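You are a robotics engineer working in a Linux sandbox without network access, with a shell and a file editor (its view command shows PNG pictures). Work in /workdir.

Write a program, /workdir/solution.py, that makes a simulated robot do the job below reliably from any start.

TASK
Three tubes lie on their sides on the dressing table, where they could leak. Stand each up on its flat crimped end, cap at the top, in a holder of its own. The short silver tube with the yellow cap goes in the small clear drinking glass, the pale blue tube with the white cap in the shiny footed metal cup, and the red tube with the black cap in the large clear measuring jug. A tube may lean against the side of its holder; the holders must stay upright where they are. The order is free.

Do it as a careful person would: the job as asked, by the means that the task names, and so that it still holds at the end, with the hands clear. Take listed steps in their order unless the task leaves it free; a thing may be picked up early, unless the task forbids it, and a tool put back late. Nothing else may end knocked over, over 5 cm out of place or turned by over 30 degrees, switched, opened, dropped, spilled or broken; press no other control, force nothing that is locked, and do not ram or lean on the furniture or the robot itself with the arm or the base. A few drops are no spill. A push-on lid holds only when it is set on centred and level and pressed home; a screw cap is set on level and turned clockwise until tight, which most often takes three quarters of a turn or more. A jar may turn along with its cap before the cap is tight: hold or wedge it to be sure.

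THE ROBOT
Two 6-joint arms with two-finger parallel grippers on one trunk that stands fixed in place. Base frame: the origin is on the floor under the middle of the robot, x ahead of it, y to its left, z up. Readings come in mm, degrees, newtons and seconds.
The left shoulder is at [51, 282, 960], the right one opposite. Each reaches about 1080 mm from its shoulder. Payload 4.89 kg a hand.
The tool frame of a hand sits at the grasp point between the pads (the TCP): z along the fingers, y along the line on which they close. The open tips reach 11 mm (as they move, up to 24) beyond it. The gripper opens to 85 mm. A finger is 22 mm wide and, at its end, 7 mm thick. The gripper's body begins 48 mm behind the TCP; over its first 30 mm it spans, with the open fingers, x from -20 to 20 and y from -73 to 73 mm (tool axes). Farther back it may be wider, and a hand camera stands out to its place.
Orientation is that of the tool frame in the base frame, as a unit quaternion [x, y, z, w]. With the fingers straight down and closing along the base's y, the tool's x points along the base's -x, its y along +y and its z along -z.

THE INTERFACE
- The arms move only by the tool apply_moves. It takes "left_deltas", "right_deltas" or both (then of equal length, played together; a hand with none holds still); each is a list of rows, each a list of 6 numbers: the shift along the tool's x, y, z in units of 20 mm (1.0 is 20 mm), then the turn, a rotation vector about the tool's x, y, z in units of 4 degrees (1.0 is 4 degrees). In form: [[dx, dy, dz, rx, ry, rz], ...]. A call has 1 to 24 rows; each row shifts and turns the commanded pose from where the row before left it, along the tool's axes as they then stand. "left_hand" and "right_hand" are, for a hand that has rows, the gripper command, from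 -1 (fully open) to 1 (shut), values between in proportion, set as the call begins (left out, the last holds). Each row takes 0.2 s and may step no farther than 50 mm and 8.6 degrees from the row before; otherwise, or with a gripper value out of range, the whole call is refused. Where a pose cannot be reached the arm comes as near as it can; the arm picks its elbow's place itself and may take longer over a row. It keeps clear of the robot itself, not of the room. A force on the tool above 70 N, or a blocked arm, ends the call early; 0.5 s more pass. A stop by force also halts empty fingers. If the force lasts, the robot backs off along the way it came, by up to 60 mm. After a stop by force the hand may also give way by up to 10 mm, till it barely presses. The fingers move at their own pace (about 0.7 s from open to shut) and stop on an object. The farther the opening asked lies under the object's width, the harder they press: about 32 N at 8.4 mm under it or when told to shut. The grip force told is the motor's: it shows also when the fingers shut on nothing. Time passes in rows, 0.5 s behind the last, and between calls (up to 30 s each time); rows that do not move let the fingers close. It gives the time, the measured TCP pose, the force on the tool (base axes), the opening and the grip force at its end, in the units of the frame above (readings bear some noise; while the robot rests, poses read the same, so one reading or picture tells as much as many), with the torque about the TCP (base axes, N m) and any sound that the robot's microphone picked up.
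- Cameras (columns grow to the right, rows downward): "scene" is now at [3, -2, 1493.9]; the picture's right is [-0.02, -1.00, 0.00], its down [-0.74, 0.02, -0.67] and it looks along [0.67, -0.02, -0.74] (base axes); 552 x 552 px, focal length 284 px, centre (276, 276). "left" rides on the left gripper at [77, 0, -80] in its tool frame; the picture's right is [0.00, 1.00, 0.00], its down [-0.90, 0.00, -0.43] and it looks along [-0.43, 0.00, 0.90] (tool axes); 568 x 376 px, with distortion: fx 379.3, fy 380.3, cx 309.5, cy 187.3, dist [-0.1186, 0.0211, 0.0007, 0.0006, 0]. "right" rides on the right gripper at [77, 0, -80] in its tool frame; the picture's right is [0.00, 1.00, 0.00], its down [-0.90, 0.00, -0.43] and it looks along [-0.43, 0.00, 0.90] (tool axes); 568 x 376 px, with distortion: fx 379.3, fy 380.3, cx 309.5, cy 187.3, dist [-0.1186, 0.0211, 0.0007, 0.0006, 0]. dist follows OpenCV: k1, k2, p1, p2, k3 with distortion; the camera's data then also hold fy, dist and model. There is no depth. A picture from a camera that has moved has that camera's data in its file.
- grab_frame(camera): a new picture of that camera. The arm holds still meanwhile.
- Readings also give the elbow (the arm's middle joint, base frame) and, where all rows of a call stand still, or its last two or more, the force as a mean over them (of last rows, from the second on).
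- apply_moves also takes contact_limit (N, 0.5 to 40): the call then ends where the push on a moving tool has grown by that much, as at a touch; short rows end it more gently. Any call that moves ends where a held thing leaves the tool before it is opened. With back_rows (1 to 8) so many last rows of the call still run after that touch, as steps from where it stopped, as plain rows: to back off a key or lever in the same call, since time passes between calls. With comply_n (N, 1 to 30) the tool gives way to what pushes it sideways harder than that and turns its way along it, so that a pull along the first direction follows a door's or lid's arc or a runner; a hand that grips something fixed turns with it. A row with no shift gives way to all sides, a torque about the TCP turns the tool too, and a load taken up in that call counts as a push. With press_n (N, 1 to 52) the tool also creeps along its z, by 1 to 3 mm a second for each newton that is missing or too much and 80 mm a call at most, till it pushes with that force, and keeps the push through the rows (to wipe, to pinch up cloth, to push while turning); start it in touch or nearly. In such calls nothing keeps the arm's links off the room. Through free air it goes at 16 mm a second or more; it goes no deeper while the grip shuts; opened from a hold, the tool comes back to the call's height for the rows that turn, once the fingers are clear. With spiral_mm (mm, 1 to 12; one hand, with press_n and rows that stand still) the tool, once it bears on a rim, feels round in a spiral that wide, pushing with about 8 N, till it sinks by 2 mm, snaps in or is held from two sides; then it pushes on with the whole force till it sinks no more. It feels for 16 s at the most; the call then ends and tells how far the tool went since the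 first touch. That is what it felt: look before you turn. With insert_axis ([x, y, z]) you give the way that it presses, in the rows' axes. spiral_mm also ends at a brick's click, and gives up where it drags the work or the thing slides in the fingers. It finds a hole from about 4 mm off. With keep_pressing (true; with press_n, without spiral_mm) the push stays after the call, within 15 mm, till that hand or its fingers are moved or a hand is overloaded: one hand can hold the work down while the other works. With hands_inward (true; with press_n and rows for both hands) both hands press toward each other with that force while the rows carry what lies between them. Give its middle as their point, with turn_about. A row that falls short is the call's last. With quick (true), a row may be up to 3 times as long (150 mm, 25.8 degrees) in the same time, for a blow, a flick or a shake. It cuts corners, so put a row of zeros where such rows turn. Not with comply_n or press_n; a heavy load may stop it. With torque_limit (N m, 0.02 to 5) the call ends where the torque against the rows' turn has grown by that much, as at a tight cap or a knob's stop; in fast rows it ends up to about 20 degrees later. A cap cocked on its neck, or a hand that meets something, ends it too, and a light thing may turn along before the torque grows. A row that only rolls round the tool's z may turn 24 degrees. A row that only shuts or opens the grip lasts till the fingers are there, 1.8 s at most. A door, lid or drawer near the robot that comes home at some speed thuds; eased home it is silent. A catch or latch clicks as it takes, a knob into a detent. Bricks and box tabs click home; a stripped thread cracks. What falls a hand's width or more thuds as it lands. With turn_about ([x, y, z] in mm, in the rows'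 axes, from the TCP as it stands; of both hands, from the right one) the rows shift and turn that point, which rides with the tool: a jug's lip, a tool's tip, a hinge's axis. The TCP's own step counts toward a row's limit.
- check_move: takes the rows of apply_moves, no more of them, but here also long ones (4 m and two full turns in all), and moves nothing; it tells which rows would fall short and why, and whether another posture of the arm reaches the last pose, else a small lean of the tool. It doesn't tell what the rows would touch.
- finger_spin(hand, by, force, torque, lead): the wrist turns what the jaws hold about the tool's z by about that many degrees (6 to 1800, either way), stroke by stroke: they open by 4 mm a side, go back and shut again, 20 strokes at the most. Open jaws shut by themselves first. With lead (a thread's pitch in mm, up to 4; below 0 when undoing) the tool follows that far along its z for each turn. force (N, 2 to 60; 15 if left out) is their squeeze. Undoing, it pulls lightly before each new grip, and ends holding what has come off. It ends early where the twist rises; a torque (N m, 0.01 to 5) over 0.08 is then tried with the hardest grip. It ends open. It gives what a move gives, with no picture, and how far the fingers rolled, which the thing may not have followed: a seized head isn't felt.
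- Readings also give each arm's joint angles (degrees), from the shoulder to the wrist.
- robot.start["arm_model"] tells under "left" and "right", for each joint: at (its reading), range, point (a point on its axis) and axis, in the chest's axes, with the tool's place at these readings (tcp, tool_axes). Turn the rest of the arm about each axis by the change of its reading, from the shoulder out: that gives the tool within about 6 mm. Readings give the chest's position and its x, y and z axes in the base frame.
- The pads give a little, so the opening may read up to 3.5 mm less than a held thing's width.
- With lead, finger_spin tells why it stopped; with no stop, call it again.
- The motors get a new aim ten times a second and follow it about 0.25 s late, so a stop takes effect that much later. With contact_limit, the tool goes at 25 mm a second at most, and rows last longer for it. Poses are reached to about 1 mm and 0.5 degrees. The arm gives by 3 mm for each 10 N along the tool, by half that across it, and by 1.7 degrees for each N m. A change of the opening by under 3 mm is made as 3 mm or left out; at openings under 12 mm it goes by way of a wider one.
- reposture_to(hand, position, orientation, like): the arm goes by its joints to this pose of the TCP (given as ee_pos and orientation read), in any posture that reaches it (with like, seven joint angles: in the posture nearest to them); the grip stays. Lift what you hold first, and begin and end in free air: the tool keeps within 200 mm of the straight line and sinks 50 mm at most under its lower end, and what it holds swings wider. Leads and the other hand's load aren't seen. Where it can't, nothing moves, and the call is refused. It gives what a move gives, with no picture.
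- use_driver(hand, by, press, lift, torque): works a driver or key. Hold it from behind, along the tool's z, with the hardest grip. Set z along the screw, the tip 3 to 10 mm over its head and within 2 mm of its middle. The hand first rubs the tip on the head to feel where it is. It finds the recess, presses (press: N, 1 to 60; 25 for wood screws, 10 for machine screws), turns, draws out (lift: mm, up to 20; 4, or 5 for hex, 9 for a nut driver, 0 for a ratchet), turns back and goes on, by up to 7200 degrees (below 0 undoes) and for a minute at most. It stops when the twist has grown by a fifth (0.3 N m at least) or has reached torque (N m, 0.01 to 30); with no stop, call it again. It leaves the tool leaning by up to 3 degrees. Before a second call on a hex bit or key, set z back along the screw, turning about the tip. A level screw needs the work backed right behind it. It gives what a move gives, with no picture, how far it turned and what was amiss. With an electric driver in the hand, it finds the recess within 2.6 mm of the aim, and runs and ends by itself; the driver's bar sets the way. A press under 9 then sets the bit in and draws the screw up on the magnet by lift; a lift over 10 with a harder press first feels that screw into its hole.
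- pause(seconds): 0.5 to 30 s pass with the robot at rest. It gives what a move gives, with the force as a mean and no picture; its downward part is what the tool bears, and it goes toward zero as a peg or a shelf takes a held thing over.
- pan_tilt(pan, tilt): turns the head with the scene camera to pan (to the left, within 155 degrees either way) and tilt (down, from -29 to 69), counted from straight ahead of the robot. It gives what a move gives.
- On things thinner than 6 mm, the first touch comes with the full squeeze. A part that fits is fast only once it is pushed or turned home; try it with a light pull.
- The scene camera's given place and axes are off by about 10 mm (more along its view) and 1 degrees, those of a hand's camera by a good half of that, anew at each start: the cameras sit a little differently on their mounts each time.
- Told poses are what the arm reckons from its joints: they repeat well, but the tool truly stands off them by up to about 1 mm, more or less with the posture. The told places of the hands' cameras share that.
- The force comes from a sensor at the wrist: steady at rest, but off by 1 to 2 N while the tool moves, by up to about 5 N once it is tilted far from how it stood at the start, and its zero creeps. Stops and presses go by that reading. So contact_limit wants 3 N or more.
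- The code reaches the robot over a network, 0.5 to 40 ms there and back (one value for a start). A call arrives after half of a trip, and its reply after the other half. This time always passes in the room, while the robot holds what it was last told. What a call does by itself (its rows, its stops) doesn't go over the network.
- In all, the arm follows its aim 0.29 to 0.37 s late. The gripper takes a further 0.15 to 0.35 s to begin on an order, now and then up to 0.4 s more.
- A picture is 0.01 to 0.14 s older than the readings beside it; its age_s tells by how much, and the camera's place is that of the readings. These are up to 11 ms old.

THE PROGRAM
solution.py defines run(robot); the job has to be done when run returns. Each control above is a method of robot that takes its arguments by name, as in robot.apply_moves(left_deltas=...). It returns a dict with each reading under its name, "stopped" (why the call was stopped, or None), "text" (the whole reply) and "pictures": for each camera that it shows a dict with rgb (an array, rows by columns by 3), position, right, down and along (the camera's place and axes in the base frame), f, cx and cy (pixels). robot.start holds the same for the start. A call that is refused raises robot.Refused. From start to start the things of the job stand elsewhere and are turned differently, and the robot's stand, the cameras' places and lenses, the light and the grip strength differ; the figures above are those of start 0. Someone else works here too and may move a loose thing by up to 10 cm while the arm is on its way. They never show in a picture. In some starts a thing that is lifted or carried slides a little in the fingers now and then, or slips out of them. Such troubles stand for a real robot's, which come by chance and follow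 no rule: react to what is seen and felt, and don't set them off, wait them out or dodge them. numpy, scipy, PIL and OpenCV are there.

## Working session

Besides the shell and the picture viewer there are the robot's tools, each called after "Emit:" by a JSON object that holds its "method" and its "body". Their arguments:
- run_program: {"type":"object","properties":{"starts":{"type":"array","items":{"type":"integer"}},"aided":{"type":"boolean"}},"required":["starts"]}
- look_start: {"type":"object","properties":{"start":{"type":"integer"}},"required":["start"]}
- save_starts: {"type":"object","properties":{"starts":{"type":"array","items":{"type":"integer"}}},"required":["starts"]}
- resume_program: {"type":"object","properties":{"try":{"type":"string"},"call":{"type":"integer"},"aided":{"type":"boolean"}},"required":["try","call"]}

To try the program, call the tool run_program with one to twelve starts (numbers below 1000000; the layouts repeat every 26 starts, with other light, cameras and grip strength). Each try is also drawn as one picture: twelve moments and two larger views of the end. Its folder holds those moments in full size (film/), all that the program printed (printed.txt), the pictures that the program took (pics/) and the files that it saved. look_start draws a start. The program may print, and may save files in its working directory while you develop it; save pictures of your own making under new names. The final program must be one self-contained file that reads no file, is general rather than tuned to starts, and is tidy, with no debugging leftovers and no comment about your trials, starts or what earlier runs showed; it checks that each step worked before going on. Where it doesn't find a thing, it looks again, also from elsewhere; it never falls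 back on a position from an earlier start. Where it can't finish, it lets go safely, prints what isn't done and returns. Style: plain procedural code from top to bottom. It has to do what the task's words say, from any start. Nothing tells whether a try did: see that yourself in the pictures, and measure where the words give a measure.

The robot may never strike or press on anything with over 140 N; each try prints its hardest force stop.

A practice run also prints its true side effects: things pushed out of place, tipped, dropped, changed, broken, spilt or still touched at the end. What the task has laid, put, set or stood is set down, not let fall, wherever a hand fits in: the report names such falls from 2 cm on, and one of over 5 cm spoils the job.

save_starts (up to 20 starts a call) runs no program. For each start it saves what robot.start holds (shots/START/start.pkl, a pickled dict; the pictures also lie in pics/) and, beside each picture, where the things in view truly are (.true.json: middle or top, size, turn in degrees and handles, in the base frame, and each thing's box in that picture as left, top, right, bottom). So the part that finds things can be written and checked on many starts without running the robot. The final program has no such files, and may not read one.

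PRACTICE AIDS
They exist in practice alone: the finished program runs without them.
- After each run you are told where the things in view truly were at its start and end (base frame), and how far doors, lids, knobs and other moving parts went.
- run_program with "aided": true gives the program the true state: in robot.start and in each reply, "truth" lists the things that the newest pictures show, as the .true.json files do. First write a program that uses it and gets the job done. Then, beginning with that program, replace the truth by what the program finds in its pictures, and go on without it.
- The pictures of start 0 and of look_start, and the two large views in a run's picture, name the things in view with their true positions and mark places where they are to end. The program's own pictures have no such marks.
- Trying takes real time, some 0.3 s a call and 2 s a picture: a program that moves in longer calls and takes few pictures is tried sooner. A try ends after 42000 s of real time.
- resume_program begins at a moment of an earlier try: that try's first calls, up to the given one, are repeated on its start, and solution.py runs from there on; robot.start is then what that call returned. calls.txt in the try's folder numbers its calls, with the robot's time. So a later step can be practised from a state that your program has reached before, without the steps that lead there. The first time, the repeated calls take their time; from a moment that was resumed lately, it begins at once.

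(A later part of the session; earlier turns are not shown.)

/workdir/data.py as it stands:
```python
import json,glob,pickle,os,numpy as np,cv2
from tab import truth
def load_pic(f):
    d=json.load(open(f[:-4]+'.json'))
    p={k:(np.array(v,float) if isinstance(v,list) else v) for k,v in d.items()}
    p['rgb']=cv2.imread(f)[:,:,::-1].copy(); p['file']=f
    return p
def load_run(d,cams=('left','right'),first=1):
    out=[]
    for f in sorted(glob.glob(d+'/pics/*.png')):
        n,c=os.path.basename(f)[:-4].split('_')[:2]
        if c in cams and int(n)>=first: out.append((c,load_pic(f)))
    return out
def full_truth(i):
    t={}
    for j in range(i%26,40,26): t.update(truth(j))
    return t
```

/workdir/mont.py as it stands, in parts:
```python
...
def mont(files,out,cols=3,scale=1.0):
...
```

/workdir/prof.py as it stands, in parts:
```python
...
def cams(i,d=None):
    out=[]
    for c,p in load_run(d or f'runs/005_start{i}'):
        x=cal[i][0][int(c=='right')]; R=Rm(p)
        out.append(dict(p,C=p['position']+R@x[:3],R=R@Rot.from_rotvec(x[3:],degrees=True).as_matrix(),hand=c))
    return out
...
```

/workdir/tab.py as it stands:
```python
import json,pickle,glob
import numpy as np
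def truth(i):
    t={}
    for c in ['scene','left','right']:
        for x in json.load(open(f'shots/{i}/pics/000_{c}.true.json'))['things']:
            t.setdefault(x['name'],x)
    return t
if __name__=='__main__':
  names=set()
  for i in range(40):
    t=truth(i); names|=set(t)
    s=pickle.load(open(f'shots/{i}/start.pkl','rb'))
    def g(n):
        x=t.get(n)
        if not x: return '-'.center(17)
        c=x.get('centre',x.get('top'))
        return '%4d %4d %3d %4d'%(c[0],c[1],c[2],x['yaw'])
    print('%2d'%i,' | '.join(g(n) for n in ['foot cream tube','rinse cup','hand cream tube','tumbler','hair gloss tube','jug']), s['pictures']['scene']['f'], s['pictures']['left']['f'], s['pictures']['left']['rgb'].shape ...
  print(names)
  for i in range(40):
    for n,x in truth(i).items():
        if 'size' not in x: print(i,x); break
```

View /workdir/v/a.png

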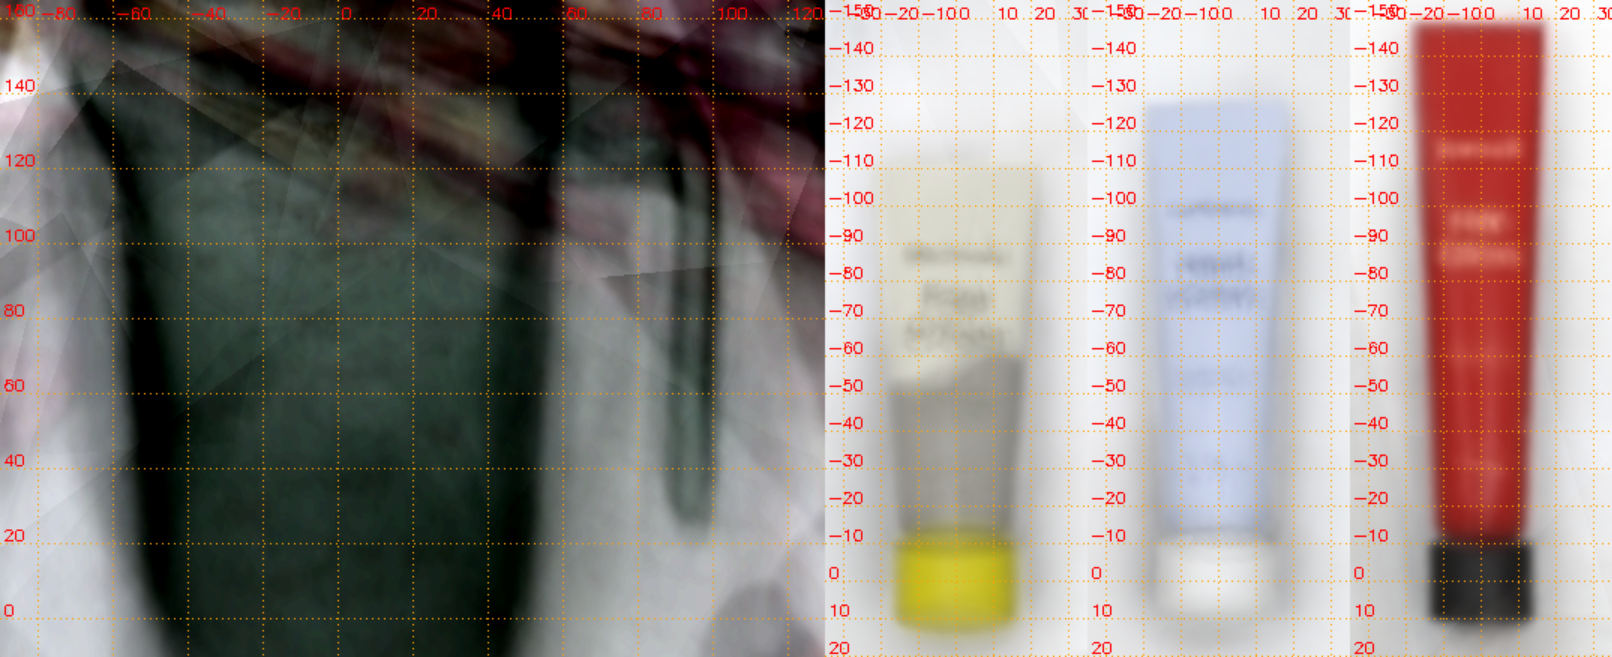

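```bash
mkdir -p /workdir/src; cd /workdir/src; cat > p1.py <<'E'
"""Stand three tubes, cap up, in their holders.

The hand cameras survey the table and find tubes and holders by their outlines
and colours. Each tube is taken by its cap with slanted fingers, turned upright
and lowered till it touches its holder's floor. A tube that can't be taken that
way is first laid down somewhere handier. Lengths are in mm, angles in degrees.
"""
import itertools

import cv2
import numpy as np
from scipy.ndimage import maximum_filter
from scipy.optimize import least_squares
from scipy.spatial.transform import Rotation

TABLE_Z = 820.0
TABLE_WIDTH = 1300.0
UP = np.array([0.0, 0.0, 1.0])
SIDE = {"left": 1.0, "right": -1.0}

# A tube's frame lies in the middle of its cap: z points away from the crimp, y along it.
# length: from there to the crimp; cap, neck, crimp: half widths; slope: of its axis when lying.
TUBES = {
    "silver tube": dict(holder="glass", length=111.5, cap=16.0, neck=15.0, crimp=21.0, slope=6.5,
                        colours=("yellow", "grey")),
    "blue tube": dict(holder="metal cup", length=127.5, cap=15.0, neck=13.5, crimp=19.0, slope=6.0,
                      colours=("white", "blue")),
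    "red tube": dict(holder="jug", length=148.5, cap=14.0, neck=12.5, crimp=17.5, slope=4.5,
                     colours=("black", "red")),
}
# A holder's frame lies on the table under its axis; the jug's x points to its handle.
# profile: (height, radius) of the outside; lean and foot: how a tube is stood in it.
HOLDERS = {
    "glass": dict(profile=[(0, 29.5), (95, 36)], floor=6.0, clear=True, lean=8.0, foot=0.0),
    "metal cup": dict(profile=[(0, 38.5), (5, 38.5), (14, 27), (22, 27), (35, 34), (48, 37), (60, 38),
                               (72, 37), (86, 34), (102, 29)], floor=14.0, clear=False, lean=5.0, foot=0.0),
    "jug": dict(profile=[(0, 48.5), (145, 58.5)], floor=4.0, clear=True, lean=9.0, foot=10.0),
}


# ---------------------------------------------------------------- geometry
# A pose is a 4 x 4 matrix; most functions also take stacks of them.

def unit(v):
    return v / np.linalg.norm(v, axis=-1, keepdims=True)


def shift(x=0.0, y=0.0, z=0.0):
    return moved(np.eye(4), np.stack(np.broadcast_arrays(x, y, z), -1))


def turn(axis, degrees):
    """The pose turned about the named axis."""
    return step(np.multiply.outer(degrees, np.eye(6)[3 + "xyz".index(axis)]))


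def step(amounts):
    """The pose for a shift and a rotation vector, six numbers in all."""
    pose = moved(np.eye(4), amounts[..., :3])
    turns = Rotation.from_rotvec(amounts[..., 3:].reshape(-1, 3), degrees=True)
    pose[..., :3, :3] = turns.as_matrix().reshape(amounts.shape[:-1] + (3, 3))
    return pose


def step_between(a, b):
    """The six numbers that lead from pose a to pose b, in a's axes."""
    change = np.linalg.inv(a) @ b
    turns = Rotation.from_matrix(change[..., :3, :3].reshape(-1, 3, 3)).as_rotvec(degrees=True)
    return np.concatenate([change[..., :3, 3], turns.reshape(change.shape[:-2] + (3,))], -1)


def moved(pose, offset):
    """The pose shifted along the base's axes."""
    offset = np.asarray(offset, float)
    extra = np.zeros(offset.shape[:-1] + (4, 4))
    extra[..., :3, 3] = offset
    return pose + extra


def carried(pose, points):
    """Points given in a pose's frame, in the base frame."""
    return points @ np.swapaxes(pose[..., :3, :3], -1, -2) + pose[..., None, :3, 3]


def hand_pose(x, y, z, heading, tilt):
    """Fingers down, then tilted toward the heading; the camera is on the side away from it."""
    return shift(x, y, z) @ turn("z", heading) @ turn("y", 180.0 - tilt)


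def lying(name, x, y, heading):
    """A tube on the table with its cap at x, y, pointing along the heading."""
    tube = TUBES[name]
    return shift(x, y, TABLE_Z + tube["cap"] + 0.7) @ turn("z", heading) @ turn("y", 90.0 - tube["slope"])


def heading_of(direction):
    return np.degrees(np.arctan2(direction[..., 1], direction[..., 0]))


def axis_points(name, pose, count=2):
    """Points along a tube's axis, from the crimp to the middle of the cap."""
    return carried(pose, np.linspace(-TUBES[name]["length"], 0.0, count)[:, None] * UP)


def tip_reach(opening):
    """How far the finger tips stand beyond the TCP."""
    return np.sqrt(57.0 ** 2 - (opening / 2 - 5.9) ** 2) - 32.7

E
cat > p2.py <<'E'

# ---------------------------------------------------------------- pictures

def project(view, points):
    """Pixels of points in the base frame; what is behind the camera lands far outside."""
    local = (points - view["pose"][:3, 3]) @ view["pose"][:3, :3]
    depth = np.maximum(local[..., 2], 1e-3)
    x, y = local[..., 0] / depth, local[..., 1] / depth
    k1, k2, p1, p2 = view["dist"][:4]
    r2 = np.minimum(x * x + y * y, 4.0)
    scale = 1 + k1 * r2 + k2 * r2 * r2
    (fx, _, cx), (_, fy, cy) = view["lens"][:2]
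    u = fx * (x * scale + 2 * p1 * x * y + p2 * (r2 + 2 * x * x)) + cx
    v = fy * (y * scale + p1 * (r2 + 2 * y * y) + 2 * p2 * x * y) + cy
    return np.clip(np.stack([u, v], -1), -3000, 3000).astype(np.float32)


def sample(image, pixels):
    """An image's values at a 2-D array of pixels; zero outside."""
    return cv2.remap(image, pixels, None, cv2.INTER_LINEAR)


def hide(view, points, margin):
    """Mark the part of a view behind the hull of these points as unseen."""
    hull = cv2.convexHull(project(view, points).astype(np.int32))
    cv2.fillConvexPoly(view["seen"], hull, 0.0)
    cv2.polylines(view["seen"], [hull], True, 0.0, 2 * margin)


def hide_fingers(view, margin):
    view["seen"] = np.ones(view["rgb"].shape[:2], np.float32)
    view["seen"][:3] = view["seen"][-3:] = view["seen"][:, :3] = view["seen"][:, -3:] = 0.0
    gap, tip = view["opening"] / 2, tip_reach(view["opening"])
    pad = [(11, gap, tip), (11, gap + 7, tip), (11, gap + 13, tip - 8), (11, gap, tip - 42), (14, gap + 16, tip - 42)]
    link = [(14, gap, tip - 38), (14, gap + 31, tip - 44), (19, 8, -60), (19, 68, -60)]
    for part, side in itertools.product((pad, link), (1, -1)):
        corners = np.vstack([np.multiply(part, (face, side, 1)) for face in (1, -1)])
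        hide(view, carried(view["tool"], corners), margin)


def new_view(picture, hand, tool, opening):
    """A hand camera's picture with its lens, its told pose and its edge maps."""
    told = moved(np.eye(4), picture["position"])
    told[:3, :3] = Rotation.from_matrix(np.stack([picture[k] for k in ("right", "down", "along")], 1)).as_matrix()
    lens = np.array([[picture["f"], 0, picture["cx"]], [0, picture["fy"], picture["cy"]], [0, 0, 1.0]])
    view = dict(hand=hand, tool=tool, opening=opening, told=told, pose=told, lens=lens,
                dist=np.asarray(picture["dist"], float), rgb=np.ascontiguousarray(picture["rgb"]), edges=[])
    light = np.log(view["rgb"].astype(np.float32) + 20.0)
    for blur, spread, faint in ((1.0, 0.7, 0.006), (1.2, 2.5, 0.003)):
        smooth = cv2.GaussianBlur(light, (0, 0), blur)
        gx, gy = cv2.Sobel(smooth, -1, 1, 0) / 8, cv2.Sobel(smooth, -1, 0, 1) / 8
        xx, yy, xy = (cv2.GaussianBlur(g.mean(-1), (0, 0), spread) for g in (gx * gx, gy * gy, gx * gy))
        strength = np.sqrt(xx + yy) + 1e-6
        ridge = strength / (cv2.GaussianBlur(strength, (0, 0), 2.0 + 2 * spread) + strength + 2 * faint)
        view["edges"].append(np.dstack([xx - yy, 2 * xy]) * (2 * ridge / strength ** 2)[..., None])
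    hide_fingers(view, 25)
    return view


def ramp(value, low, high):
    return np.clip((value - low) / (high - low), 0.0, 1.0)


def add_colours(view, white):
    """Maps of how well each pixel fits each colour, given the table's colour."""
    rgb = cv2.GaussianBlur(view["rgb"], (0, 0), 1.0).astype(np.float32)
    r, g, b = np.moveaxis(np.log((rgb + 4.0) / (white + 4.0)).astype(np.float32), -1, 0)
    plain = ramp(np.maximum(abs(r - g), abs(b - g)), 0.22, 0.12)
    glare = ramp(rgb.max(-1), 244.0, 252.0)
    view["colours"] = dict(
        red=ramp(r - g, 0.55, 0.9),
        yellow=ramp(g - b, 0.6, 1.0) * ramp(abs(r - g), 0.28, 0.16),
        blue=ramp(b - g, 0.03, 0.08) * ramp(b - r, 0.05, 0.11) * ramp(g - r, 0.2, 0.12) * (1 - glare),
        black=ramp(np.maximum(r, g), -0.7, -1.1),
        white=ramp(b - r, 0.11, 0.05) * ramp(g, -0.9, -0.6) * plain,
        grey=plain * ramp(g, -1.5, -1.1),
        dark=ramp(b, -0.35, -0.7),
        pale=plain * ramp(g, -0.8, -0.5),
        bare=np.maximum(ramp(np.maximum(abs(r - g), abs(b - g)), 0.09, 0.05) * ramp(g, -0.45, -0.3), glare))


def find_mounts(views):
    """How each hand camera truly sits on its mount, from details that several views share."""
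    sift = cv2.SIFT_create(1500, contrastThreshold=0.015, enable_precise_upscale=True)
    details = []
    for view in views:
        keys, looks = sift.detectAndCompute(cv2.cvtColor(view["rgb"], cv2.COLOR_RGB2GRAY), view["seen"].astype(np.uint8))
        if len(keys) > 2:
            flat = cv2.undistortPoints(np.array([[k.pt] for k in keys]), view["lens"], view["dist"])[:, 0]
            details.append((view, unit(np.c_[flat, np.ones(len(flat))]), np.sqrt(looks / looks.sum(1, keepdims=True))))
    pairs, rays = [], []
    for i, j in itertools.combinations(range(len(details)), 2):
        unlike = 1 - details[i][2] @ details[j][2].T
        best, two = unlike.argmin(1), np.sort(unlike, 1)[:, :2]
        good = (unlike.argmin(0)[best] == np.arange(len(best))) & (two[:, 0] < 0.64 * two[:, 1])
        pairs += [(i, j)] * good.sum()
        rays.append(np.stack([details[i][1][good], details[j][1][best[good]]], 1))
    pairs, rays = np.array(pairs), np.concatenate(rays)
    told = np.array([d[0]["told"] for d in details])
    which = [list(SIDE).index(d[0]["hand"]) for d in details]

    def misses(errors):
        """By how many pixels each pair of rays fails to meet, and the nearer range."""
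        poses = (told @ step(errors.reshape(2, 6))[which])[pairs]
        a, b = np.einsum("npij,npj->pni", poses[..., :3, :3], rays)
        base, across = poses[:, 1, :3, 3] - poses[:, 0, :3, 3], np.cross(a, b)
        ranges = np.array([(np.cross(base, ray) * across).sum(1) for ray in (a, b)]) / (across ** 2).sum(1)
        return views[0]["lens"][0, 0] * (base * unit(across)).sum(1) / np.hypot(*ranges), ranges.min(0)

    errors, usual = np.zeros(12), np.tile([8.0, 8.0, 12.0, 1.0, 1.0, 1.0], 2)
    miss, near = misses(errors)
    good = (abs(miss) < 20) & (near > 150) & (near < 2000)
    for tolerance in (4.0, 1.5, 0.6):
        errors = least_squares(lambda e: np.r_[misses(e)[0][good], e / usual], errors, loss="cauchy", f_scale=tolerance).x
    return dict(zip(SIDE, step(errors.reshape(2, 6))))


def grid(xs, ys, z):
    return np.stack(np.meshgrid(xs, ys, [z], indexing="ij"), -1)[:, :, 0]


def from_above(views, points, image_of):
    """Each view's values of an image at a grid of points; NaN where it doesn't show them."""
    layers = []
    for view in views:
        pixels = project(view, points)
        layer = sample(image_of(view).astype(np.float32), pixels)
        layer[sample(view["seen"], pixels) < 1] = np.nan
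        layers.append(layer)
    return np.array(layers)


def mean_seen(layers, doubt=0.5):
    """The mean over the views that show a point, held back where they are few."""
    return np.nansum(layers, 0) / (np.isfinite(layers).sum(0) + doubt)


def find_table(views):
    """x of the table's front edge and y of its middle."""
    xs, ys = np.arange(400.0, 900.0, 2.0), np.arange(-900.0, 900.0, 2.0)
    light = from_above(views, grid(xs, ys, TABLE_Z), lambda view: np.log(view["rgb"].mean(-1) + 20.0))
    rise = mean_seen(np.clip(light[:, 4:] - light[:, :-4], -0.5, 0.5))
    front = xs[2:-2][rise[:, abs(ys) < 450].mean(1).argmax()]
    jump = mean_seen(np.minimum(abs(light[:, :, 4:] - light[:, :, :-4]), 0.2))[(xs > front + 10)].mean(0)
    span = int(TABLE_WIDTH / 2)
    return front, ys[2:-2][(jump[span:] + jump[:-span]).argmax()] + TABLE_WIDTH / 2


def table_colour(views, front, middle):
    top = grid(front + np.arange(20.0, 260.0, 10.0), middle + np.arange(-600.0, 600.0, 10.0), TABLE_Z)
    return np.nanmedian(from_above(views, top, lambda view: view["rgb"]).reshape(-1, 3), 0)


# ---------------------------------------------------------------- finding things

def rings_of(name):
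    """A thing's parts, each a stack of ellipses (height, half depth, half width)."""
    if name in HOLDERS:
        heights, radii = np.transpose(HOLDERS[name]["profile"])
        z = np.linspace(0.0, heights[-1], 19)
        return [np.c_[z, np.interp(z, heights, radii), np.interp(z, heights, radii)]]
    tube = TUBES[name]
    return [np.linspace((-tube["length"], 0.8, tube["crimp"]), (-14.0, tube["neck"], tube["neck"]), 18),
            np.linspace((-10.0, tube["cap"], tube["cap"]), (10.0, tube["cap"], tube["cap"]), 6)]


def surface(rings, count=40):
    """Points on a stack of ellipses, and the directions round them."""
    angle = np.arange(count) * 2 * np.pi / count
    z, a, b = rings.T[..., None]
    return (np.stack([a * np.cos(angle), b * np.sin(angle), z + 0 * angle], -1),
            np.stack([-a * np.sin(angle), b * np.cos(angle), 0 * z * angle], -1))


def outline(name, eye):
    """Points and directions of the edges that a thing shows to an eye, in its own frame."""
    clear = name in HOLDERS and HOLDERS[name]["clear"]
    parts, points, directions = rings_of(name), [], []
    for number, rings in enumerate(parts):
        skin, around = surface(rings)
        normal = unit(np.cross(around, np.gradient(skin, axis=0)))
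        facing = (normal * (eye - skin)).sum(-1)
        i, j = np.nonzero(facing * np.roll(facing, -1, 1) < 0)
        k = (j + 1) % skin.shape[1]
        share = (facing[i, j] / (facing[i, j] - facing[i, k]))[:, None]
        points.append(skin[i, j] * (1 - share) + skin[i, k] * share)
        directions.append(np.cross(normal[i, j] * (1 - share) + normal[i, k] * share, eye - points[-1]))
        if name in TUBES and number == 0:
            points.append(np.linspace(-0.85, 0.85, 10)[:, None] * (0, rings[0, 2], 0) + rings[0, 0] * UP)
            directions.append(np.tile((0.0, 1.0, 0.0), (10, 1)))
            continue
        for end, shows in ((0, facing[0] > 0), (-1, (facing[-1] > 0) | (eye[2] > rings[-1, 0]))):
            shows = shows & (np.arange(len(shows)) % (2 if name in TUBES else 1) == 0)
            points.append(skin[end, shows])
            directions.append(around[end, shows])
    points, directions = np.vstack(points), unit(np.vstack(directions))
    if clear:
        return points, directions
    z, a, b = np.vstack(parts).T[..., None]
    way = (z - points[:, 2]) / (eye[2] - points[:, 2] + 1e-9)
    x, y = np.moveaxis(points[:, :2] + way[..., None] * (eye - points)[:, :2], -1, 0)
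    shows = ~((way > 1e-3) & (way < 1) & (np.hypot(x / a, y / b) < 0.97)).any(0)
    return points[shows], directions[shows]


def patches(name):
    """Colours that a thing shows, each with points inside it."""
    if name in HOLDERS:
        height = HOLDERS[name]["profile"][-1][0]
        inside = np.array([(x, y, height * z) for x, y, z in itertools.product((-14, 14), (-14, 14), (0.4, 0.9))])
        return [("pale" if HOLDERS[name]["clear"] else "dark", inside)]
    cap, body = TUBES[name]["colours"]
    along = np.linspace(-TUBES[name]["length"] + 6, -28.0, 6)
    return [(cap, np.array(list(itertools.product((0,), (-9.0, 0.0, 9.0), (-2.0, 4.0))))),
            (body, np.array(list(itertools.product((0,), (-9.0, 9.0), along))))]


def edge_fit(view, poses, points, directions, blur):
    """For each pose, the summed agreement of these edges with a view, and how many it shows."""
    pixels = project(view, carried(poses, points))
    du, dv = np.moveaxis(project(view, carried(poses, points + directions)) - pixels, -1, 0)
    edge, seen = sample(view["edges"][blur], pixels), sample(view["seen"], pixels)
    agreement = (edge[..., 0] * (dv * dv - du * du) - edge[..., 1] * 2 * du * dv) / (du * du + dv * dv + 1e-9)
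    return (agreement * seen).sum(1), seen.sum(1)


def outlines_in(name, pose, views):
    """The views that show a thing near this pose, each with its outline there."""
    shown = []
    for view in views:
        points, directions = outline(name, (np.linalg.inv(pose) @ view["pose"])[:3, 3])
        if sample(view["seen"], project(view, carried(pose, points))[None]).mean() > 0.15:
            shown.append((view, points, directions))
    return shown


def likeness(name, poses, shown, blur):
    """For each pose, how well the outline and how well the colours fit, both up to about 1."""
    edges, colours = np.zeros((2, len(poses))), np.zeros((len(patches(name)), 2, len(poses)))
    for view, points, directions in shown:
        edges += edge_fit(view, poses, points, directions, blur)
        for total, (colour, inside) in zip(colours, patches(name)):
            pixels = project(view, carried(poses, inside))
            seen = sample(view["seen"], pixels)
            total += (sample(view["colours"][colour], pixels) * seen).sum(1), seen.sum(1)
    return edges[0] / (edges[1] + 10), (colours[:, 0] / (colours[:, 1] + 1)).mean(0)


def fit(name, pose, views, spread, rounds=8, tries=250):
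    """Move a pose till the thing fits the views best, searching by spread (six numbers, own axes).

    Returns the pose and how well outline and colours fit there.
    """
    random, spread = np.random.default_rng(0), np.asarray(spread, float)
    mean, scatter = np.zeros(6), np.diag(spread ** 2)
    for number in range(rounds):
        shown = outlines_in(name, pose @ step(mean), views)
        amounts = random.multivariate_normal(mean, scatter, tries, method="eigh")
        edges, colours = likeness(name, pose @ step(amounts), shown, int(number < 2))
        strain = ((amounts / np.maximum(spread, 1e-3)) ** 2).sum(1)
        best = amounts[np.argsort(0.002 * strain - edges - 0.3 * colours)[:tries // 12]]
        scatter = (best - mean).T @ (best - mean) / len(best)
        mean = best.mean(0)
    pose = pose @ step(mean)
    edges, colours = likeness(name, pose[None], outlines_in(name, pose, views), 0)
    return pose, edges[0], colours[0]


def peaks(values, points, count):
    """The points at the highest local peaks of a grid of values."""
    tops = np.argwhere(values == maximum_filter(values, 7))
    return [points[i, j] for i, j in sorted(tops, key=lambda top: -values[tuple(top)])[:count]]


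def handle_heading(pose, views):
    """Where the jug's handle points, from its edges and those of the spout."""
    lines = [((59, y, 130), (90, y, 128)) for y in (-8, 8)] + [((95, y, 120), (95, y, 28)) for y in (-8, 8)]
    lines += [((x, 0, 120), (x, 0, 28)) for x in (88, 101)] + [((-53, y, 145), (-70, 0.15 * y, 145)) for y in (-26, 26)]
    points = np.vstack([np.linspace(*line, 8) for line in lines])
    directions = unit(np.repeat(np.diff(lines, axis=1)[:, 0], 8, 0))
    headings = np.arange(0.0, 360.0, 2.0)
    total = sum(np.array(edge_fit(view, pose @ turn("z", headings), points, directions, 1)) for view in views)
    return headings[(total[0] / (total[1] + 20)).argmax()]


def find_holder(name, views, xs, ys):
    """The best match for a holder over a grid of places, as fit gives it."""
    places = grid(xs, ys, TABLE_Z)
    points, directions = (part.reshape(-1, 3) for part in surface(rings_of(name)[0][[0, -1]], 20))
    total = np.zeros((2,) + places.shape[:2])
    for view in views:
        shown = sample(view["seen"], project(view, places + 50 * UP)) > 0
        for row in np.flatnonzero(shown.any(1)):
            total[:, row, shown[row]] += edge_fit(view, moved(np.eye(4), places[row, shown[row]]), points, unit(directions), 1)
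    colour, inside = patches(name)[0]
    tint = mean_seen(from_above(views, places + inside[:, 2].mean() * UP, lambda view: view["colours"][colour]))
    matches = [fit(name, moved(np.eye(4), place), views, (3, 3, 0, 0, 0, 0), 5, 60)
               for place in peaks(total[0] / (total[1] + 30) + 0.2 * tint, places, 5)]
    pose, edges, colours = max(matches, key=lambda match: match[1] + 0.3 * match[2])
    return (pose @ turn("z", handle_heading(pose, views)) if name == "jug" else pose), edges, colours


def find_tube(name, views, xs, ys):
    """The best match for a lying tube over a grid of places, as fit gives it."""
    tube, places = TUBES[name], grid(xs, ys, TABLE_Z + 15)
    by_cap = tube["colours"][0] == "yellow"
    colour = tube["colours"][0 if by_cap else 1]
    tint = mean_seen(from_above(views, places, lambda view: view["colours"][colour]))
    matches = []
    for x, y, _ in peaks(cv2.GaussianBlur(tint, (0, 0), 1.5 if by_cap else 4.0), places, 3):
        for heading in np.arange(0.0, 360.0, 30.0):
            middle = lying(name, x, y, heading) @ shift(z=0.0 if by_cap else tube["length"] / 2 + 5)
            shown = outlines_in(name, middle, views)
            yaw, along, aside = np.reshape(np.meshgrid(np.arange(-12.0, 13, 6), np.arange(-6.0, 7, 4) * (1 if by_cap else 4),
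                                                       (-3.0, 0.0, 3.0)), (3, -1))
            pivot = shift(x, y) @ turn("z", heading + yaw) @ shift(along, aside) @ turn("z", -heading) @ shift(-x, -y)
            edges, colours = likeness(name, pivot @ middle, shown, 1)
            matches.append(((edges + colours).max(), (pivot @ middle)[(edges + colours).argmax()]))
    matches.sort(key=lambda match: -match[0])
    return max((fit(name, pose, views, (2, 3, 5, 3, 1, 4)) for _, pose in matches[:3]),
               key=lambda match: match[1] + match[2])

E
cd /workdir; cat > ev1.py <<'E'
import sys,time
from data import *
exec(open('src/p1.py').read()+open('src/p2.py').read())
CAMT=shift(77,0,-80)@turn('y',-25.42)@turn('z',90)
def views_of(d,n=12,first=1):
    out=[]
    for c,p in load_run(d,first=first)[:n]:
        T=np.eye(4); T[:3,:3]=np.stack([p['right'],p['down'],p['along']],1); T[:3,3]=p['position']
        out.append(new_view(p,c,T@np.linalg.inv(CAMT),85.0))
    return out
def prep(d,n=12):
    V=views_of(d,n); M=find_mounts(V)
    for v in V: v['pose']=v['told']@M[v['hand']]; hide_fingers(v,6)
    front,mid=find_table(V)
    W={h:table_colour([v for v in V if v['hand']==h],front,mid) for h in SIDE}
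    for v in V: add_colours(v,W[v['hand']])
    return V,front,mid,M,W
TN={'silver tube':'foot cream','blue tube':'hand cream','red tube':'hair gloss','glass':'rinse cup','metal cup':'tumbler','jug':'jug'}
def draw(v,things,scale=1):
    im=cv2.resize(v['rgb'][:,:,::-1],None,fx=scale,fy=scale,interpolation=cv2.INTER_CUBIC)
    im=(im*(0.6+0.4*cv2.resize(v['seen'],None,fx=scale,fy=scale))[...,None]).astype(np.uint8)
    for n,p in things.items():
        pts,_=outline(n,(np.linalg.inv(p)@v['pose'])[:3,3])
        for u in (project(v,carried(p,pts))+.5)*scale-.5: cv2.circle(im,(int(round(u[0])),int(round(u[1]))),0 if scale==1 else 1,(0,255,0),-1)
    return im
def errs(i,n,p):
    t=full_truth(i)
    if n in HOLDERS:
        x=t[TN[n]]; e=p[:2,3]-x['top'][:2]; return '%4.1f %4.1f'%tuple(e)+(' h%3.0f'%((heading_of(p[:3,0])-x['yaw']+180)%360-180) if n=='jug' else '')
    x=t[TN[n]+' tube']; m=carried(p,np.array([[0,0,-{'silver tube':55,'blue tube':63,'red tube':73.8}[n]]]))[0]; e=m-x['centre']
    k=t.get(TN[n]+' cap'); h=heading_of(p[:3,2])
    dh=(h-heading_of(np.array(k['centre'])-x['centre'])+180)%360-180 if k else (h-x['yaw'])%180-90
    return '%4.1f %4.1f %4.1f h%2.0f'%(*e,dh)
if __name__=='__main__':
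  for d in sys.argv[1:]:
    i=int(d.split('start')[-1]); t0=time.time()
    V,front,mid,M,W=prep(d); t1=time.time()
    xs,ys=front+np.arange(0,560,4.0),mid+np.arange(-650,650,4.0); o=[]; th={}
    for n in list(TUBES)+list(HOLDERS):
        p,e,c=(find_tube if n in TUBES else find_holder)(n,V,xs,ys); th[n]=p
        o.append(errs(i,n,p)+' [%.2f %.2f]'%(e,c))
    print(i,front,mid,' | '.join(o),'%.0f+%.0fs'%(t1-t0,time.time()-t1),flush=True)
  from mont import mont
  mont([draw(v,th) for v in V[2:8]],'v/a.png',3)
E
python3 ev1.py runs/005_start{0,1,2,3,4,5,6,7,8,9,10,11}
```

```text
0 600.0 36.0 -0.6  1.0 -0.8 h-1 [0.79 0.94] | -2.0 -0.2  0.0 h-1 [0.61 0.95] | -2.0 -0.5 -1.5 h 0 [0.94 0.95] |  0.3  0.1 [0.87 0.93] | -0.3  0.2 [0.97 0.87] | -0.4  1.3 h -2 [0.78 0.96] 2+6s
1 600.0 30.0  0.7  0.5  0.5 h-1 [0.67 0.96] |  1.0  0.3  1.0 h-0 [0.66 0.98] |  1.1  0.7 -0.6 h 0 [0.77 0.84] |  0.9  0.0 [0.84 0.92] |  1.1  1.9 [0.96 0.90] |  1.1  0.3 h -3 [0.79 0.94] 2+6s
2 598.0 -18.0 -0.6  0.9  0.9 h-0 [0.73 0.97] | -0.3  1.9  2.4 h-0 [0.62 0.91] | -1.4  0.7  0.2 h 0 [0.95 0.89] | -0.2  1.7 [0.84 0.83] | -0.7  1.8 [0.98 0.84] |  0.7  0.1 h -0 [0.78 0.94] 1+6s
3 648.0 82.0 -0.1 -1.6 -0.5 h-1 [0.75 0.97] |  0.3 -1.1  1.1 h-0 [0.68 0.98] | -0.0  0.4 -0.8 h-1 [0.97 0.96] | -0.5 -1.0 [0.87 0.90] |  0.2 -0.7 [0.97 0.77] | -1.2 -0.3 h -3 [0.76 0.92] 1+6s
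4 698.0 82.0  0.3  1.2  1.7 h 1 [0.68 0.98] |  0.5  0.6  2.5 h-1 [0.63 0.94] |  1.5  0.2 -0.9 h-0 [0.93 0.88] |  1.6  0.1 [0.87 0.74] |  1.9  1.1 [1.04 0.74] | -0.3  1.6 h -5 [0.78 0.94] 1+6s
5 648.0 32.0 -0.3  0.3  1.0 h-0 [0.70 0.96] | -0.4  1.4  0.8 h 0 [0.66 0.98] | -0.2  0.5  0.1 h-0 [0.94 0.95] |  0.7  0.4 [0.92 0.95] |  0.4  1.1 [0.92 0.84] |  0.2  1.9 h  0 [0.77 0.95] 1+6s
6 698.0 -20.0  0.5 -1.5  1.6 h 1 [0.70 0.95] | -1.6 -0.3  2.0 h-1 [0.59 0.86] | -0.3 -1.1 -0.4 h 0 [0.96 0.93] |  1.0 -0.7 [0.87 0.89] |  0.1 -1.0 [1.03 0.78] | -0.8 -0.4 h  5 [0.81 0.98] 1+6s
7 648.0 78.0 -1.5 -1.6  1.5 h 1 [0.60 0.86] | -2.5 -1.6  2.6 h-1 [0.64 0.97] | -1.8 -1.4 -0.9 h 1 [0.95 0.91] | -0.8 -1.4 [0.93 0.91] | -0.4 -1.2 [0.96 0.84] | -1.6 -0.8 h  5 [0.81 0.94] 1+6s
8 598.0 -20.0 -1.0  0.0 -0.6 h 1 [0.74 0.98] | -0.5 -0.2 -0.3 h-0 [0.62 0.97] | -0.9 -0.8 -1.2 h 0 [0.99 0.96] | -0.5 -0.4 [0.89 0.96] | -0.7  0.2 [1.01 0.78] |  0.1  0.2 h -3 [0.81 0.97] 1+7s
9 650.0 30.0  1.2 -0.1  1.4 h-0 [0.76 0.94] |  1.7 -0.1  0.2 h 0 [0.71 0.98] |  0.1 -0.5 -0.3 h 0 [0.92 0.94] |  1.4  0.1 [0.91 0.94] |  0.9 -0.3 [0.97 0.91] |  0.5 -1.3 h -0 [0.78 0.94] 1+6s
10 648.0 -20.0 -0.8  0.7  0.6 h 1 [0.54 0.98] | -1.2  0.1  0.5 h 1 [0.63 0.88] |  0.8  0.0 -1.8 h 0 [0.91 0.86] |  0.5  1.0 [0.87 0.96] | -1.2  0.9 [0.91 0.81] |  0.1 -0.4 h -2 [0.77 0.92] 2+7s
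11 598.0 -18.0 -0.1 -0.1  0.0 h 1 [0.72 0.98] | -0.2 -0.5  1.0 h-0 [0.65 0.96] | -0.6  0.1 -1.3 h 0 [0.95 0.94] | -0.3 -0.4 [0.97 0.90] | -0.1  0.1 [0.99 0.82] |  0.7  0.6 h  6 [0.80 0.86] 2+6s
```

View /workdir/v/a.png

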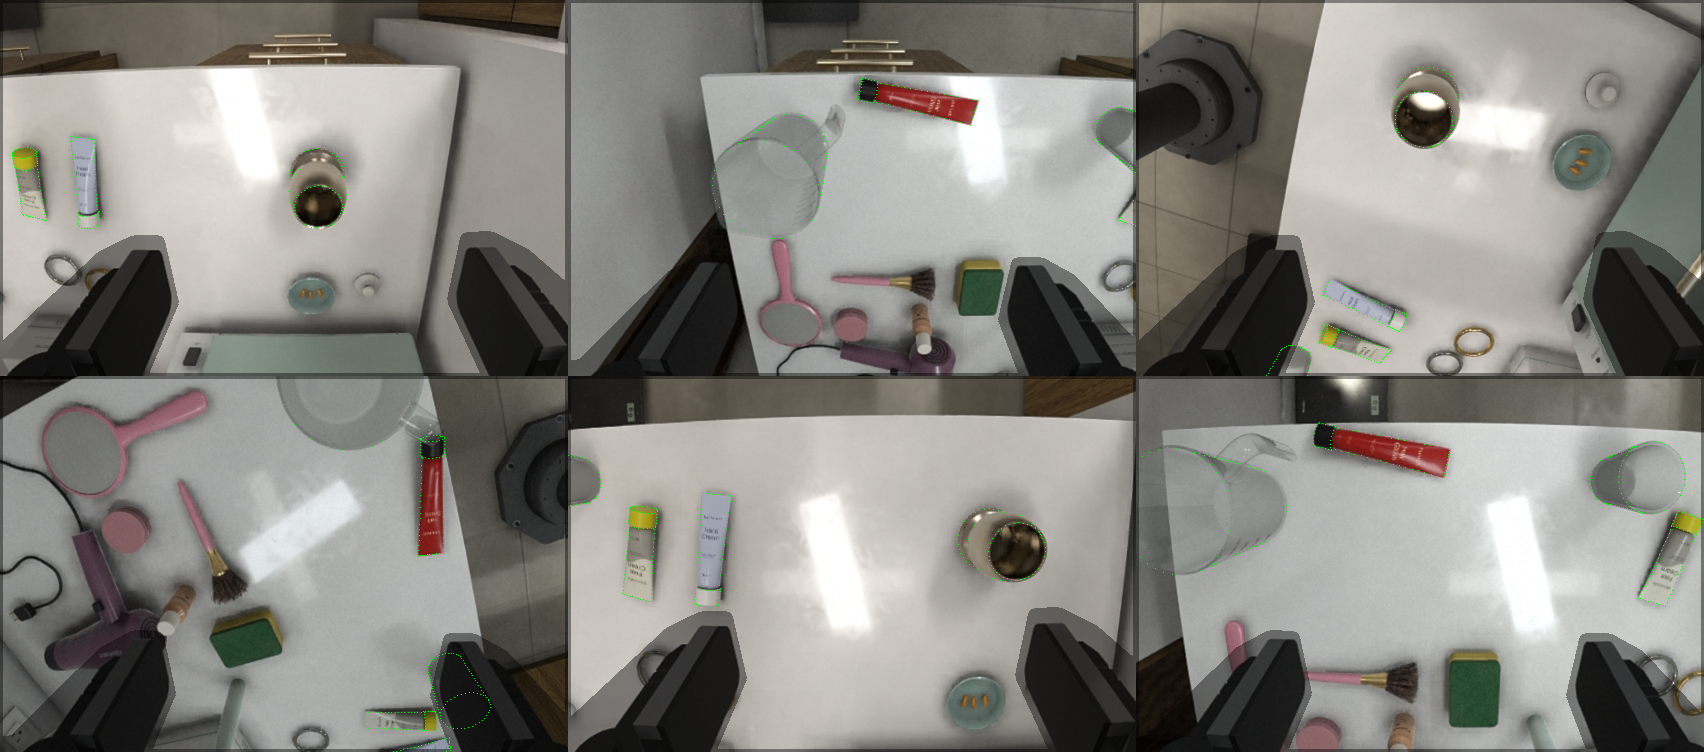

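```bash
cd /workdir/src; python3 - <<'E'
s=open('p2.py').read()
a=s.index("def rings_of(name):")
new='''def shape_of(name, length=None):
    """What a thing looks like; of a tube, length keeps only so much below the middle of its cap.

    parts: stacks of ellipses (height, half depth, half width); patches: colours with points inside them.
    """
    if name in HOLDERS:
        heights, radii = np.transpose(HOLDERS[name]["profile"])
        z, clear = np.linspace(0.0, heights[-1], 19), HOLDERS[name]["clear"]
        inside = np.array(list(itertools.product((-14, 14), (-14, 14), (0.4 * z[-1], 0.9 * z[-1]))))
        return dict(parts=[np.c_[z, np.interp(z, heights, radii), np.interp(z, heights, radii)]], clear=clear,
                    patches=[("pale" if clear else "dark", inside)])
    tube = TUBES[name]
    length = length or tube["length"]
    body = np.linspace((-tube["length"], 0.8, tube["crimp"]), (-14.0, tube["neck"], tube["neck"]), 18)
    cap = np.linspace((-10.0, tube["cap"], tube["cap"]), (10.0, tube["cap"], tube["cap"]), 6)
    in_cap = np.array(list(itertools.product((0,), (-9.0, 0.0, 9.0), (-2.0, 4.0))))
    in_body = np.array(list(itertools.product((0,), (-9.0, 9.0), np.linspace(6 - length, -26.0, 6))))
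    return dict(parts=[body[body[:, 0] >= -length], cap], clear=False, patches=list(zip(tube["colours"], (in_cap, in_body))))


def surface(rings, count=40):
    """Points on a stack of ellipses, and the directions round them."""
    angle = np.arange(count) * 2 * np.pi / count
    z, a, b = rings.T[..., None]
    return (np.stack([a * np.cos(angle), b * np.sin(angle), z + 0 * angle], -1),
            np.stack([-a * np.sin(angle), b * np.cos(angle), 0 * z * angle], -1))


def outline(shape, eye):
    """Points and directions of the edges that a shape shows to an eye, in its own frame."""
    points, directions = [], []
    for rings in shape["parts"]:
        skin, around = surface(rings)
        normal = unit(np.cross(around, np.gradient(skin, axis=0)))
        facing = (normal * (eye - skin)).sum(-1)
        i, j = np.nonzero(facing * np.roll(facing, -1, 1) < 0)
        k = (j + 1) % skin.shape[1]
        share = (facing[i, j] / (facing[i, j] - facing[i, k]))[:, None]
        points.append(skin[i, j] * (1 - share) + skin[i, k] * share)
        directions.append(np.cross(normal[i, j] * (1 - share) + normal[i, k] * share, eye - points[-1]))
        if rings[0, 1] < 1.0:
            points.append(np.linspace(-0.85, 0.85, 10)[:, None] * (0, rings[0, 2], 0) + rings[0, 0] * UP)
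            directions.append(np.tile((0.0, 1.0, 0.0), (10, 1)))
        if rings is shape["parts"][-1]:
            for end, shows in ((0, facing[0] > 0), (-1, (facing[-1] > 0) | (eye[2] > rings[-1, 0]))):
                shows = shows & (np.arange(len(shows)) % len(shape["parts"]) == 0)
                points.append(skin[end, shows])
                directions.append(around[end, shows])
    points, directions = np.vstack(points), unit(np.vstack(directions))
    if shape["clear"]:
        return points, directions
    z, a, b = np.vstack(shape["parts"]).T[..., None]
    way = (z - points[:, 2]) / (eye[2] - points[:, 2] + 1e-9)
    x, y = np.moveaxis(points[:, :2] + way[..., None] * (eye - points)[:, :2], -1, 0)
    shows = ~((way > 1e-3) & (way < 1) & (np.hypot(x / a, y / b) < 0.97)).any(0)
    return points[shows], directions[shows]


def hide_thing(view, shape, pose):
    hide(view, carried(pose, surface(np.vstack(shape["parts"]), 12)[0].reshape(-1, 3)), 6)


def edge_fit(view, poses, points, directions, blur):
    """For each pose, the summed agreement of these edges with a view, and how many it shows."""
    pixels = project(view, carried(poses, points))
    du, dv = np.moveaxis(project(view, carried(poses, points + directions)) - pixels, -1, 0)
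    edge, seen = sample(view["edges"][blur], pixels), sample(view["seen"], pixels)
    agreement = (edge[..., 0] * (dv * dv - du * du) - edge[..., 1] * 2 * du * dv) / (du * du + dv * dv + 1e-9)
    return np.array([(agreement * seen).sum(1), seen.sum(1)])


def outlines_in(shape, pose, views):
    """The views that show a shape near this pose, each with its outline there."""
    shown = []
    for view in views:
        points, directions = outline(shape, (np.linalg.inv(pose) @ view["pose"])[:3, 3])
        if sample(view["seen"], project(view, carried(pose, points))[None]).mean() > 0.15:
            shown.append((view, points, directions))
    return shown


def likeness(shape, poses, shown, blur):
    """For each pose, how well the outline and how well the colours fit, both up to about 1."""
    edges, colours = np.zeros((2, len(poses))), np.zeros((len(shape["patches"]), 2, len(poses)))
    for view, points, directions in shown:
        edges += edge_fit(view, poses, points, directions, blur)
        for total, (colour, inside) in zip(colours, shape["patches"]):
            pixels = project(view, carried(poses, inside))
            seen = sample(view["seen"], pixels)
            total += (sample(view["colours"][colour], pixels) * seen).sum(1), seen.sum(1)
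    return edges[0] / (edges[1] + 10), (colours[:, 0] / (colours[:, 1] + 1)).prod(0) ** (1 / len(colours))


def fit(shape, pose, views, spread, rounds=8, tries=250):
    """Move a pose till the shape fits the views best, searching by spread (six numbers, own axes).

    Returns a match: the pose, and how well outline and colours fit there.
    """
    random, spread = np.random.default_rng(0), np.asarray(spread, float)
    mean, scatter = np.zeros(6), np.diag(spread ** 2)
    for number in range(rounds):
        shown = outlines_in(shape, pose @ step(mean), views)
        amounts = random.multivariate_normal(mean, scatter, tries, method="eigh", check_valid="ignore")
        edges, colours = likeness(shape, pose @ step(amounts), shown, int(number < rounds // 3))
        strain = ((amounts / np.maximum(spread, 1e-3)) ** 2).sum(1)
        best = amounts[np.argsort(0.002 * strain - edges - 0.3 * colours)[:tries // 12]]
        scatter = (best - mean).T @ (best - mean) / len(best)
        mean = best.mean(0)
    pose = pose @ step(mean)
    edges, colours = likeness(shape, pose[None], outlines_in(shape, pose, views), 0)
    return dict(pose=pose, edges=edges[0], colours=colours[0])


def merit(match):
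    return match["edges"] + match["colours"]


def believed(match):
    return match["edges"] > 0.33 and match["colours"] > 0.4


def peaks(values, points, count):
    """The points at the highest local peaks of a grid of values."""
    tops = np.argwhere(values == maximum_filter(values, 7))
    return [points[i, j] for i, j in sorted(tops, key=lambda top: -values[tuple(top)])[:count]]


def best_fit(shape, groups, views, spread):
    """The best match that comes of trying groups of nearby poses and fitting the most promising."""
    picks = []
    for poses in groups:
        scores = sum(likeness(shape, poses, outlines_in(shape, poses[len(poses) // 2], views), 1))
        picks.append((scores.max(), poses[scores.argmax()]))
    picks.sort(key=lambda pick: -pick[0])
    return max((fit(shape, pose, views, spread) for _, pose in picks[:3]), key=merit)


def combinations(*ranges):
    return np.reshape(np.meshgrid(*ranges, indexing="ij"), (len(ranges), -1)).astype(float)


def handle_heading(pose, views):
    """Where the jug's handle points, from its edges and those of the spout."""
    lines = [((59, y, 130), (90, y, 128)) for y in (-8, 8)] + [((95, y, 120), (95, y, 28)) for y in (-8, 8)]
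    lines += [((x, 0, 120), (x, 0, 28)) for x in (88, 101)] + [((-53, y, 145), (-70, 0.15 * y, 145)) for y in (-26, 26)]
    points = np.vstack([np.linspace(*line, 8) for line in lines])
    directions = unit(np.repeat(np.diff(lines, axis=1)[:, 0], 8, 0))
    headings = np.arange(0.0, 360.0, 2.0)
    total = sum(edge_fit(view, pose @ turn("z", headings), points, directions, 1) for view in views)
    return headings[(total[0] / (total[1] + 20)).argmax()]


def find_holder(name, views, xs, ys):
    """The best match for a holder over a grid of places."""
    shape, places = shape_of(name), grid(xs, ys, TABLE_Z)
    points, directions = (part.reshape(-1, 3) for part in surface(shape["parts"][0][[0, -1]], 20))
    total = np.zeros((2,) + places.shape[:2])
    for view in views:
        shown = sample(view["seen"], project(view, places + 50 * UP)) > 0
        for row in np.flatnonzero(shown.any(1)):
            total[:, row, shown[row]] += edge_fit(view, shift(*places[row, shown[row]].T), points, unit(directions), 1)
    colour, inside = shape["patches"][0]
    tint = mean_seen(from_above(views, places + inside.mean(0), lambda view: view["colours"][colour]))
    matches = [fit(shape, shift(*place), views, (3, 3, 0, 0, 0, 0), 6, 60)
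               for place in peaks(total[0] / (total[1] + 30) + 0.2 * tint, places, 5)]
    return max(matches, key=lambda match: match["edges"] + 0.3 * match["colours"])


def find_lying(name, views, xs, ys):
    """The best match for a lying tube over a grid of places."""
    tube, places = TUBES[name], grid(xs, ys, TABLE_Z + 15)
    by_cap = tube["colours"][0] == "yellow"
    colour, reach = (tube["colours"][0], 0.0) if by_cap else (tube["colours"][1], tube["length"] / 2 + 5)
    tint = mean_seen(from_above(views, places, lambda view: view["colours"][colour]))
    yaw, along, aside = combinations(np.arange(-12, 13, 6), np.arange(-3, 4) * (2 if by_cap else 5), (-3, 0, 3))
    groups = [shift(x, y) @ turn("z", heading + yaw) @ lying(name, reach + along, aside, 0.0)
              for x, y, _ in peaks(cv2.GaussianBlur(tint, (0, 0), 1.5 if by_cap else 4.0), places, 3)
              for heading in np.arange(0.0, 360.0, 30.0)]
    return best_fit(shape_of(name), groups, views, (3, 3, 5, 3, 2, 5))


def find_standing(name, views, holder_pose):
    """The best match for a tube that stands cap up in its holder."""
    holder = HOLDERS[TUBES[name]["holder"]]
    height, radius = holder["profile"][-1]
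    shows = None if holder["clear"] else TUBES[name]["length"] - (height - holder["floor"]) + 8
    yaw, foot, top = combinations((-10, 0, 10), np.linspace(-0.6, 0.6, 5) * radius, np.linspace(0.2, 1.0, 5) * (radius - 13))
    lean = np.degrees(np.arctan2(top - foot, height - holder["floor"]))
    groups = [standing(name, holder_pose, heading + yaw, lean, foot) for heading in np.arange(0.0, 360.0, 30.0)]
    return best_fit(shape_of(name, shows), groups, views, (3, 3, 2, 2, 2, 10))


def find_clutter(views, xs, ys, things):
    """For a grid of places, whether something other than the tubes and holders may lie there."""
    places = grid(xs, ys, TABLE_Z + 3)
    layers = np.sort(np.nan_to_num(from_above(views, places, lambda view: view["colours"]["bare"])), 0)
    clutter = layers[-2] < 0.5
    for name, pose in things.items():
        if name in TUBES:
            for point in axis_points(name, pose, 20):
                clutter &= np.linalg.norm(places - point, axis=-1) > 30
    return clutter

'''
open('p2.py','w').write(s[:a]+new)
s=open('p1.py').read()
s=s.replace('''def heading_of(''','''def standing(name, holder_pose, heading, lean, foot):
    """A tube on its holder's floor, its crimp set off by foot and its top leaning along the heading."""
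    tube = TUBES[name]
    floor = shift(*holder_pose[:2, 3], TABLE_Z + HOLDERS[tube["holder"]]["floor"])
    return floor @ turn("z", heading) @ shift(x=foot) @ turn("y", lean) @ shift(z=tube["length"])


def heading_of(''').replace("from scipy.ndimage import maximum_filter","from scipy.ndimage import distance_transform_edt, maximum_filter")
open('p1.py','w').write(s)
E
cd /workdir; python3 - <<'E'
s=open('ev1.py').read()
s=s.replace("outline(n,(np","outline(shape_of(n),(np")
s=s.replace("p,e,c=(find_tube if n in TUBES else find_holder)(n,V,xs,ys); th[n]=p","p,e,c=(find_lying if n in TUBES else find_holder)(n,V,xs,ys).values(); th[n]=p\n        if n=='jug': p=p@turn('z',handle_heading(p,V))")
s=s.replace("    print(i,front","    cl.append(np.uint8(find_clutter(V,front+np.arange(0,560,2.0),mid+np.arange(-650,650,2.0),th)[::-1,::-1])[...,None].repeat(3,2)*255); cl[-1][(560-385)//2]=(0,0,255); o.append(str([(round(m['edges'],2),round(m['colours'],2)) for m in [find_standing(n,V,th[TUBES[n]['holder']]) for n in TUBES]]).replace('np.float64',''))\n    print(i,front")
s=s.replace("  for d in sys","  cl=[]\n  for d in sys").replace("mont([draw(v,th) for v in V[2:8]],'v/a.png',3)","mont(cl,'v/a.png',2)")
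open('ev1.py','w').write(s)
E
python3 ev1.py runs/005_start{0,1,6,7,9,10}
```

```text
0 600.0 36.0 -0.6  0.9 -0.8 h-1 [0.79 0.94] | -0.8  2.0 -1.7 h 5 [0.52 0.94] | -1.6 -0.3 -2.3 h 1 [0.95 0.94] |  0.3  0.1 [0.87 0.93] | -0.3  0.2 [0.97 0.87] | -0.3  1.3 h -2 [0.78 0.96] | [((0.27), (0.0)), ((0.19), (0.0)), ((0.25), (0.0))] 2+8s
1 600.0 30.0  0.6  0.3  0.2 h-1 [0.67 0.96] |  1.3  0.3  0.5 h-0 [0.66 0.98] |  1.3  0.8 -1.6 h 0 [0.77 0.83] |  1.0  0.1 [0.84 0.92] |  1.1  1.9 [0.96 0.90] |  1.2  0.3 h -3 [0.79 0.94] | [((0.27), (0.0)), ((0.18), (0.0)), ((0.26), (0.0))] 2+8s
6 698.0 -20.0  0.4 -1.4  1.6 h 1 [0.70 0.95] | -30.4  3.7 -1.6 h-8 [0.19 0.81] | -0.1 -1.0 -0.8 h 0 [0.97 0.93] |  1.0 -0.7 [0.87 0.89] |  0.1 -1.0 [1.03 0.78] | -0.7 -0.4 h  5 [0.81 0.98] | [((0.37), (0.0)), ((0.19), (0.0)), ((0.31), (0.0))] 1+8s
7 648.0 78.0 -1.9 -1.7  1.5 h 1 [0.60 0.86] | -2.0 -1.6  1.8 h-1 [0.65 0.97] | -1.6 -1.5 -1.4 h 1 [0.95 0.90] | -0.8 -1.4 [0.93 0.91] | -0.4 -1.2 [0.96 0.84] | -1.6 -0.8 h  5 [0.81 0.94] | [((0.26), (0.0)), ((0.22), (0.0)), ((0.25), (0.0))] 1+8s
9 650.0 30.0  1.2 -0.1  1.4 h-0 [0.76 0.94] |  1.9 -0.2  0.1 h-0 [0.73 0.98] |  0.4 -0.5 -0.7 h 0 [0.92 0.94] |  1.4  0.1 [0.91 0.94] |  0.9 -0.3 [0.97 0.91] |  0.5 -1.3 h -0 [0.78 0.94] | [((0.24), (0.0)), ((0.16), (0.0)), ((0.24), (0.0))] 1+8s
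10 648.0 -20.0 -0.9  0.7  0.6 h 1 [0.54 0.98] | -0.8  0.1 -0.2 h 1 [0.64 0.87] |  1.1  0.2 -2.6 h 0 [0.91 0.86] |  0.6  0.9 [0.87 0.96] | -1.2  0.9 [0.91 0.81] |  0.1 -0.4 h -2 [0.77 0.92] | [((0.32), (0.0)), ((0.21), (0.0)), ((0.29), (0.0))] 1+8s
```

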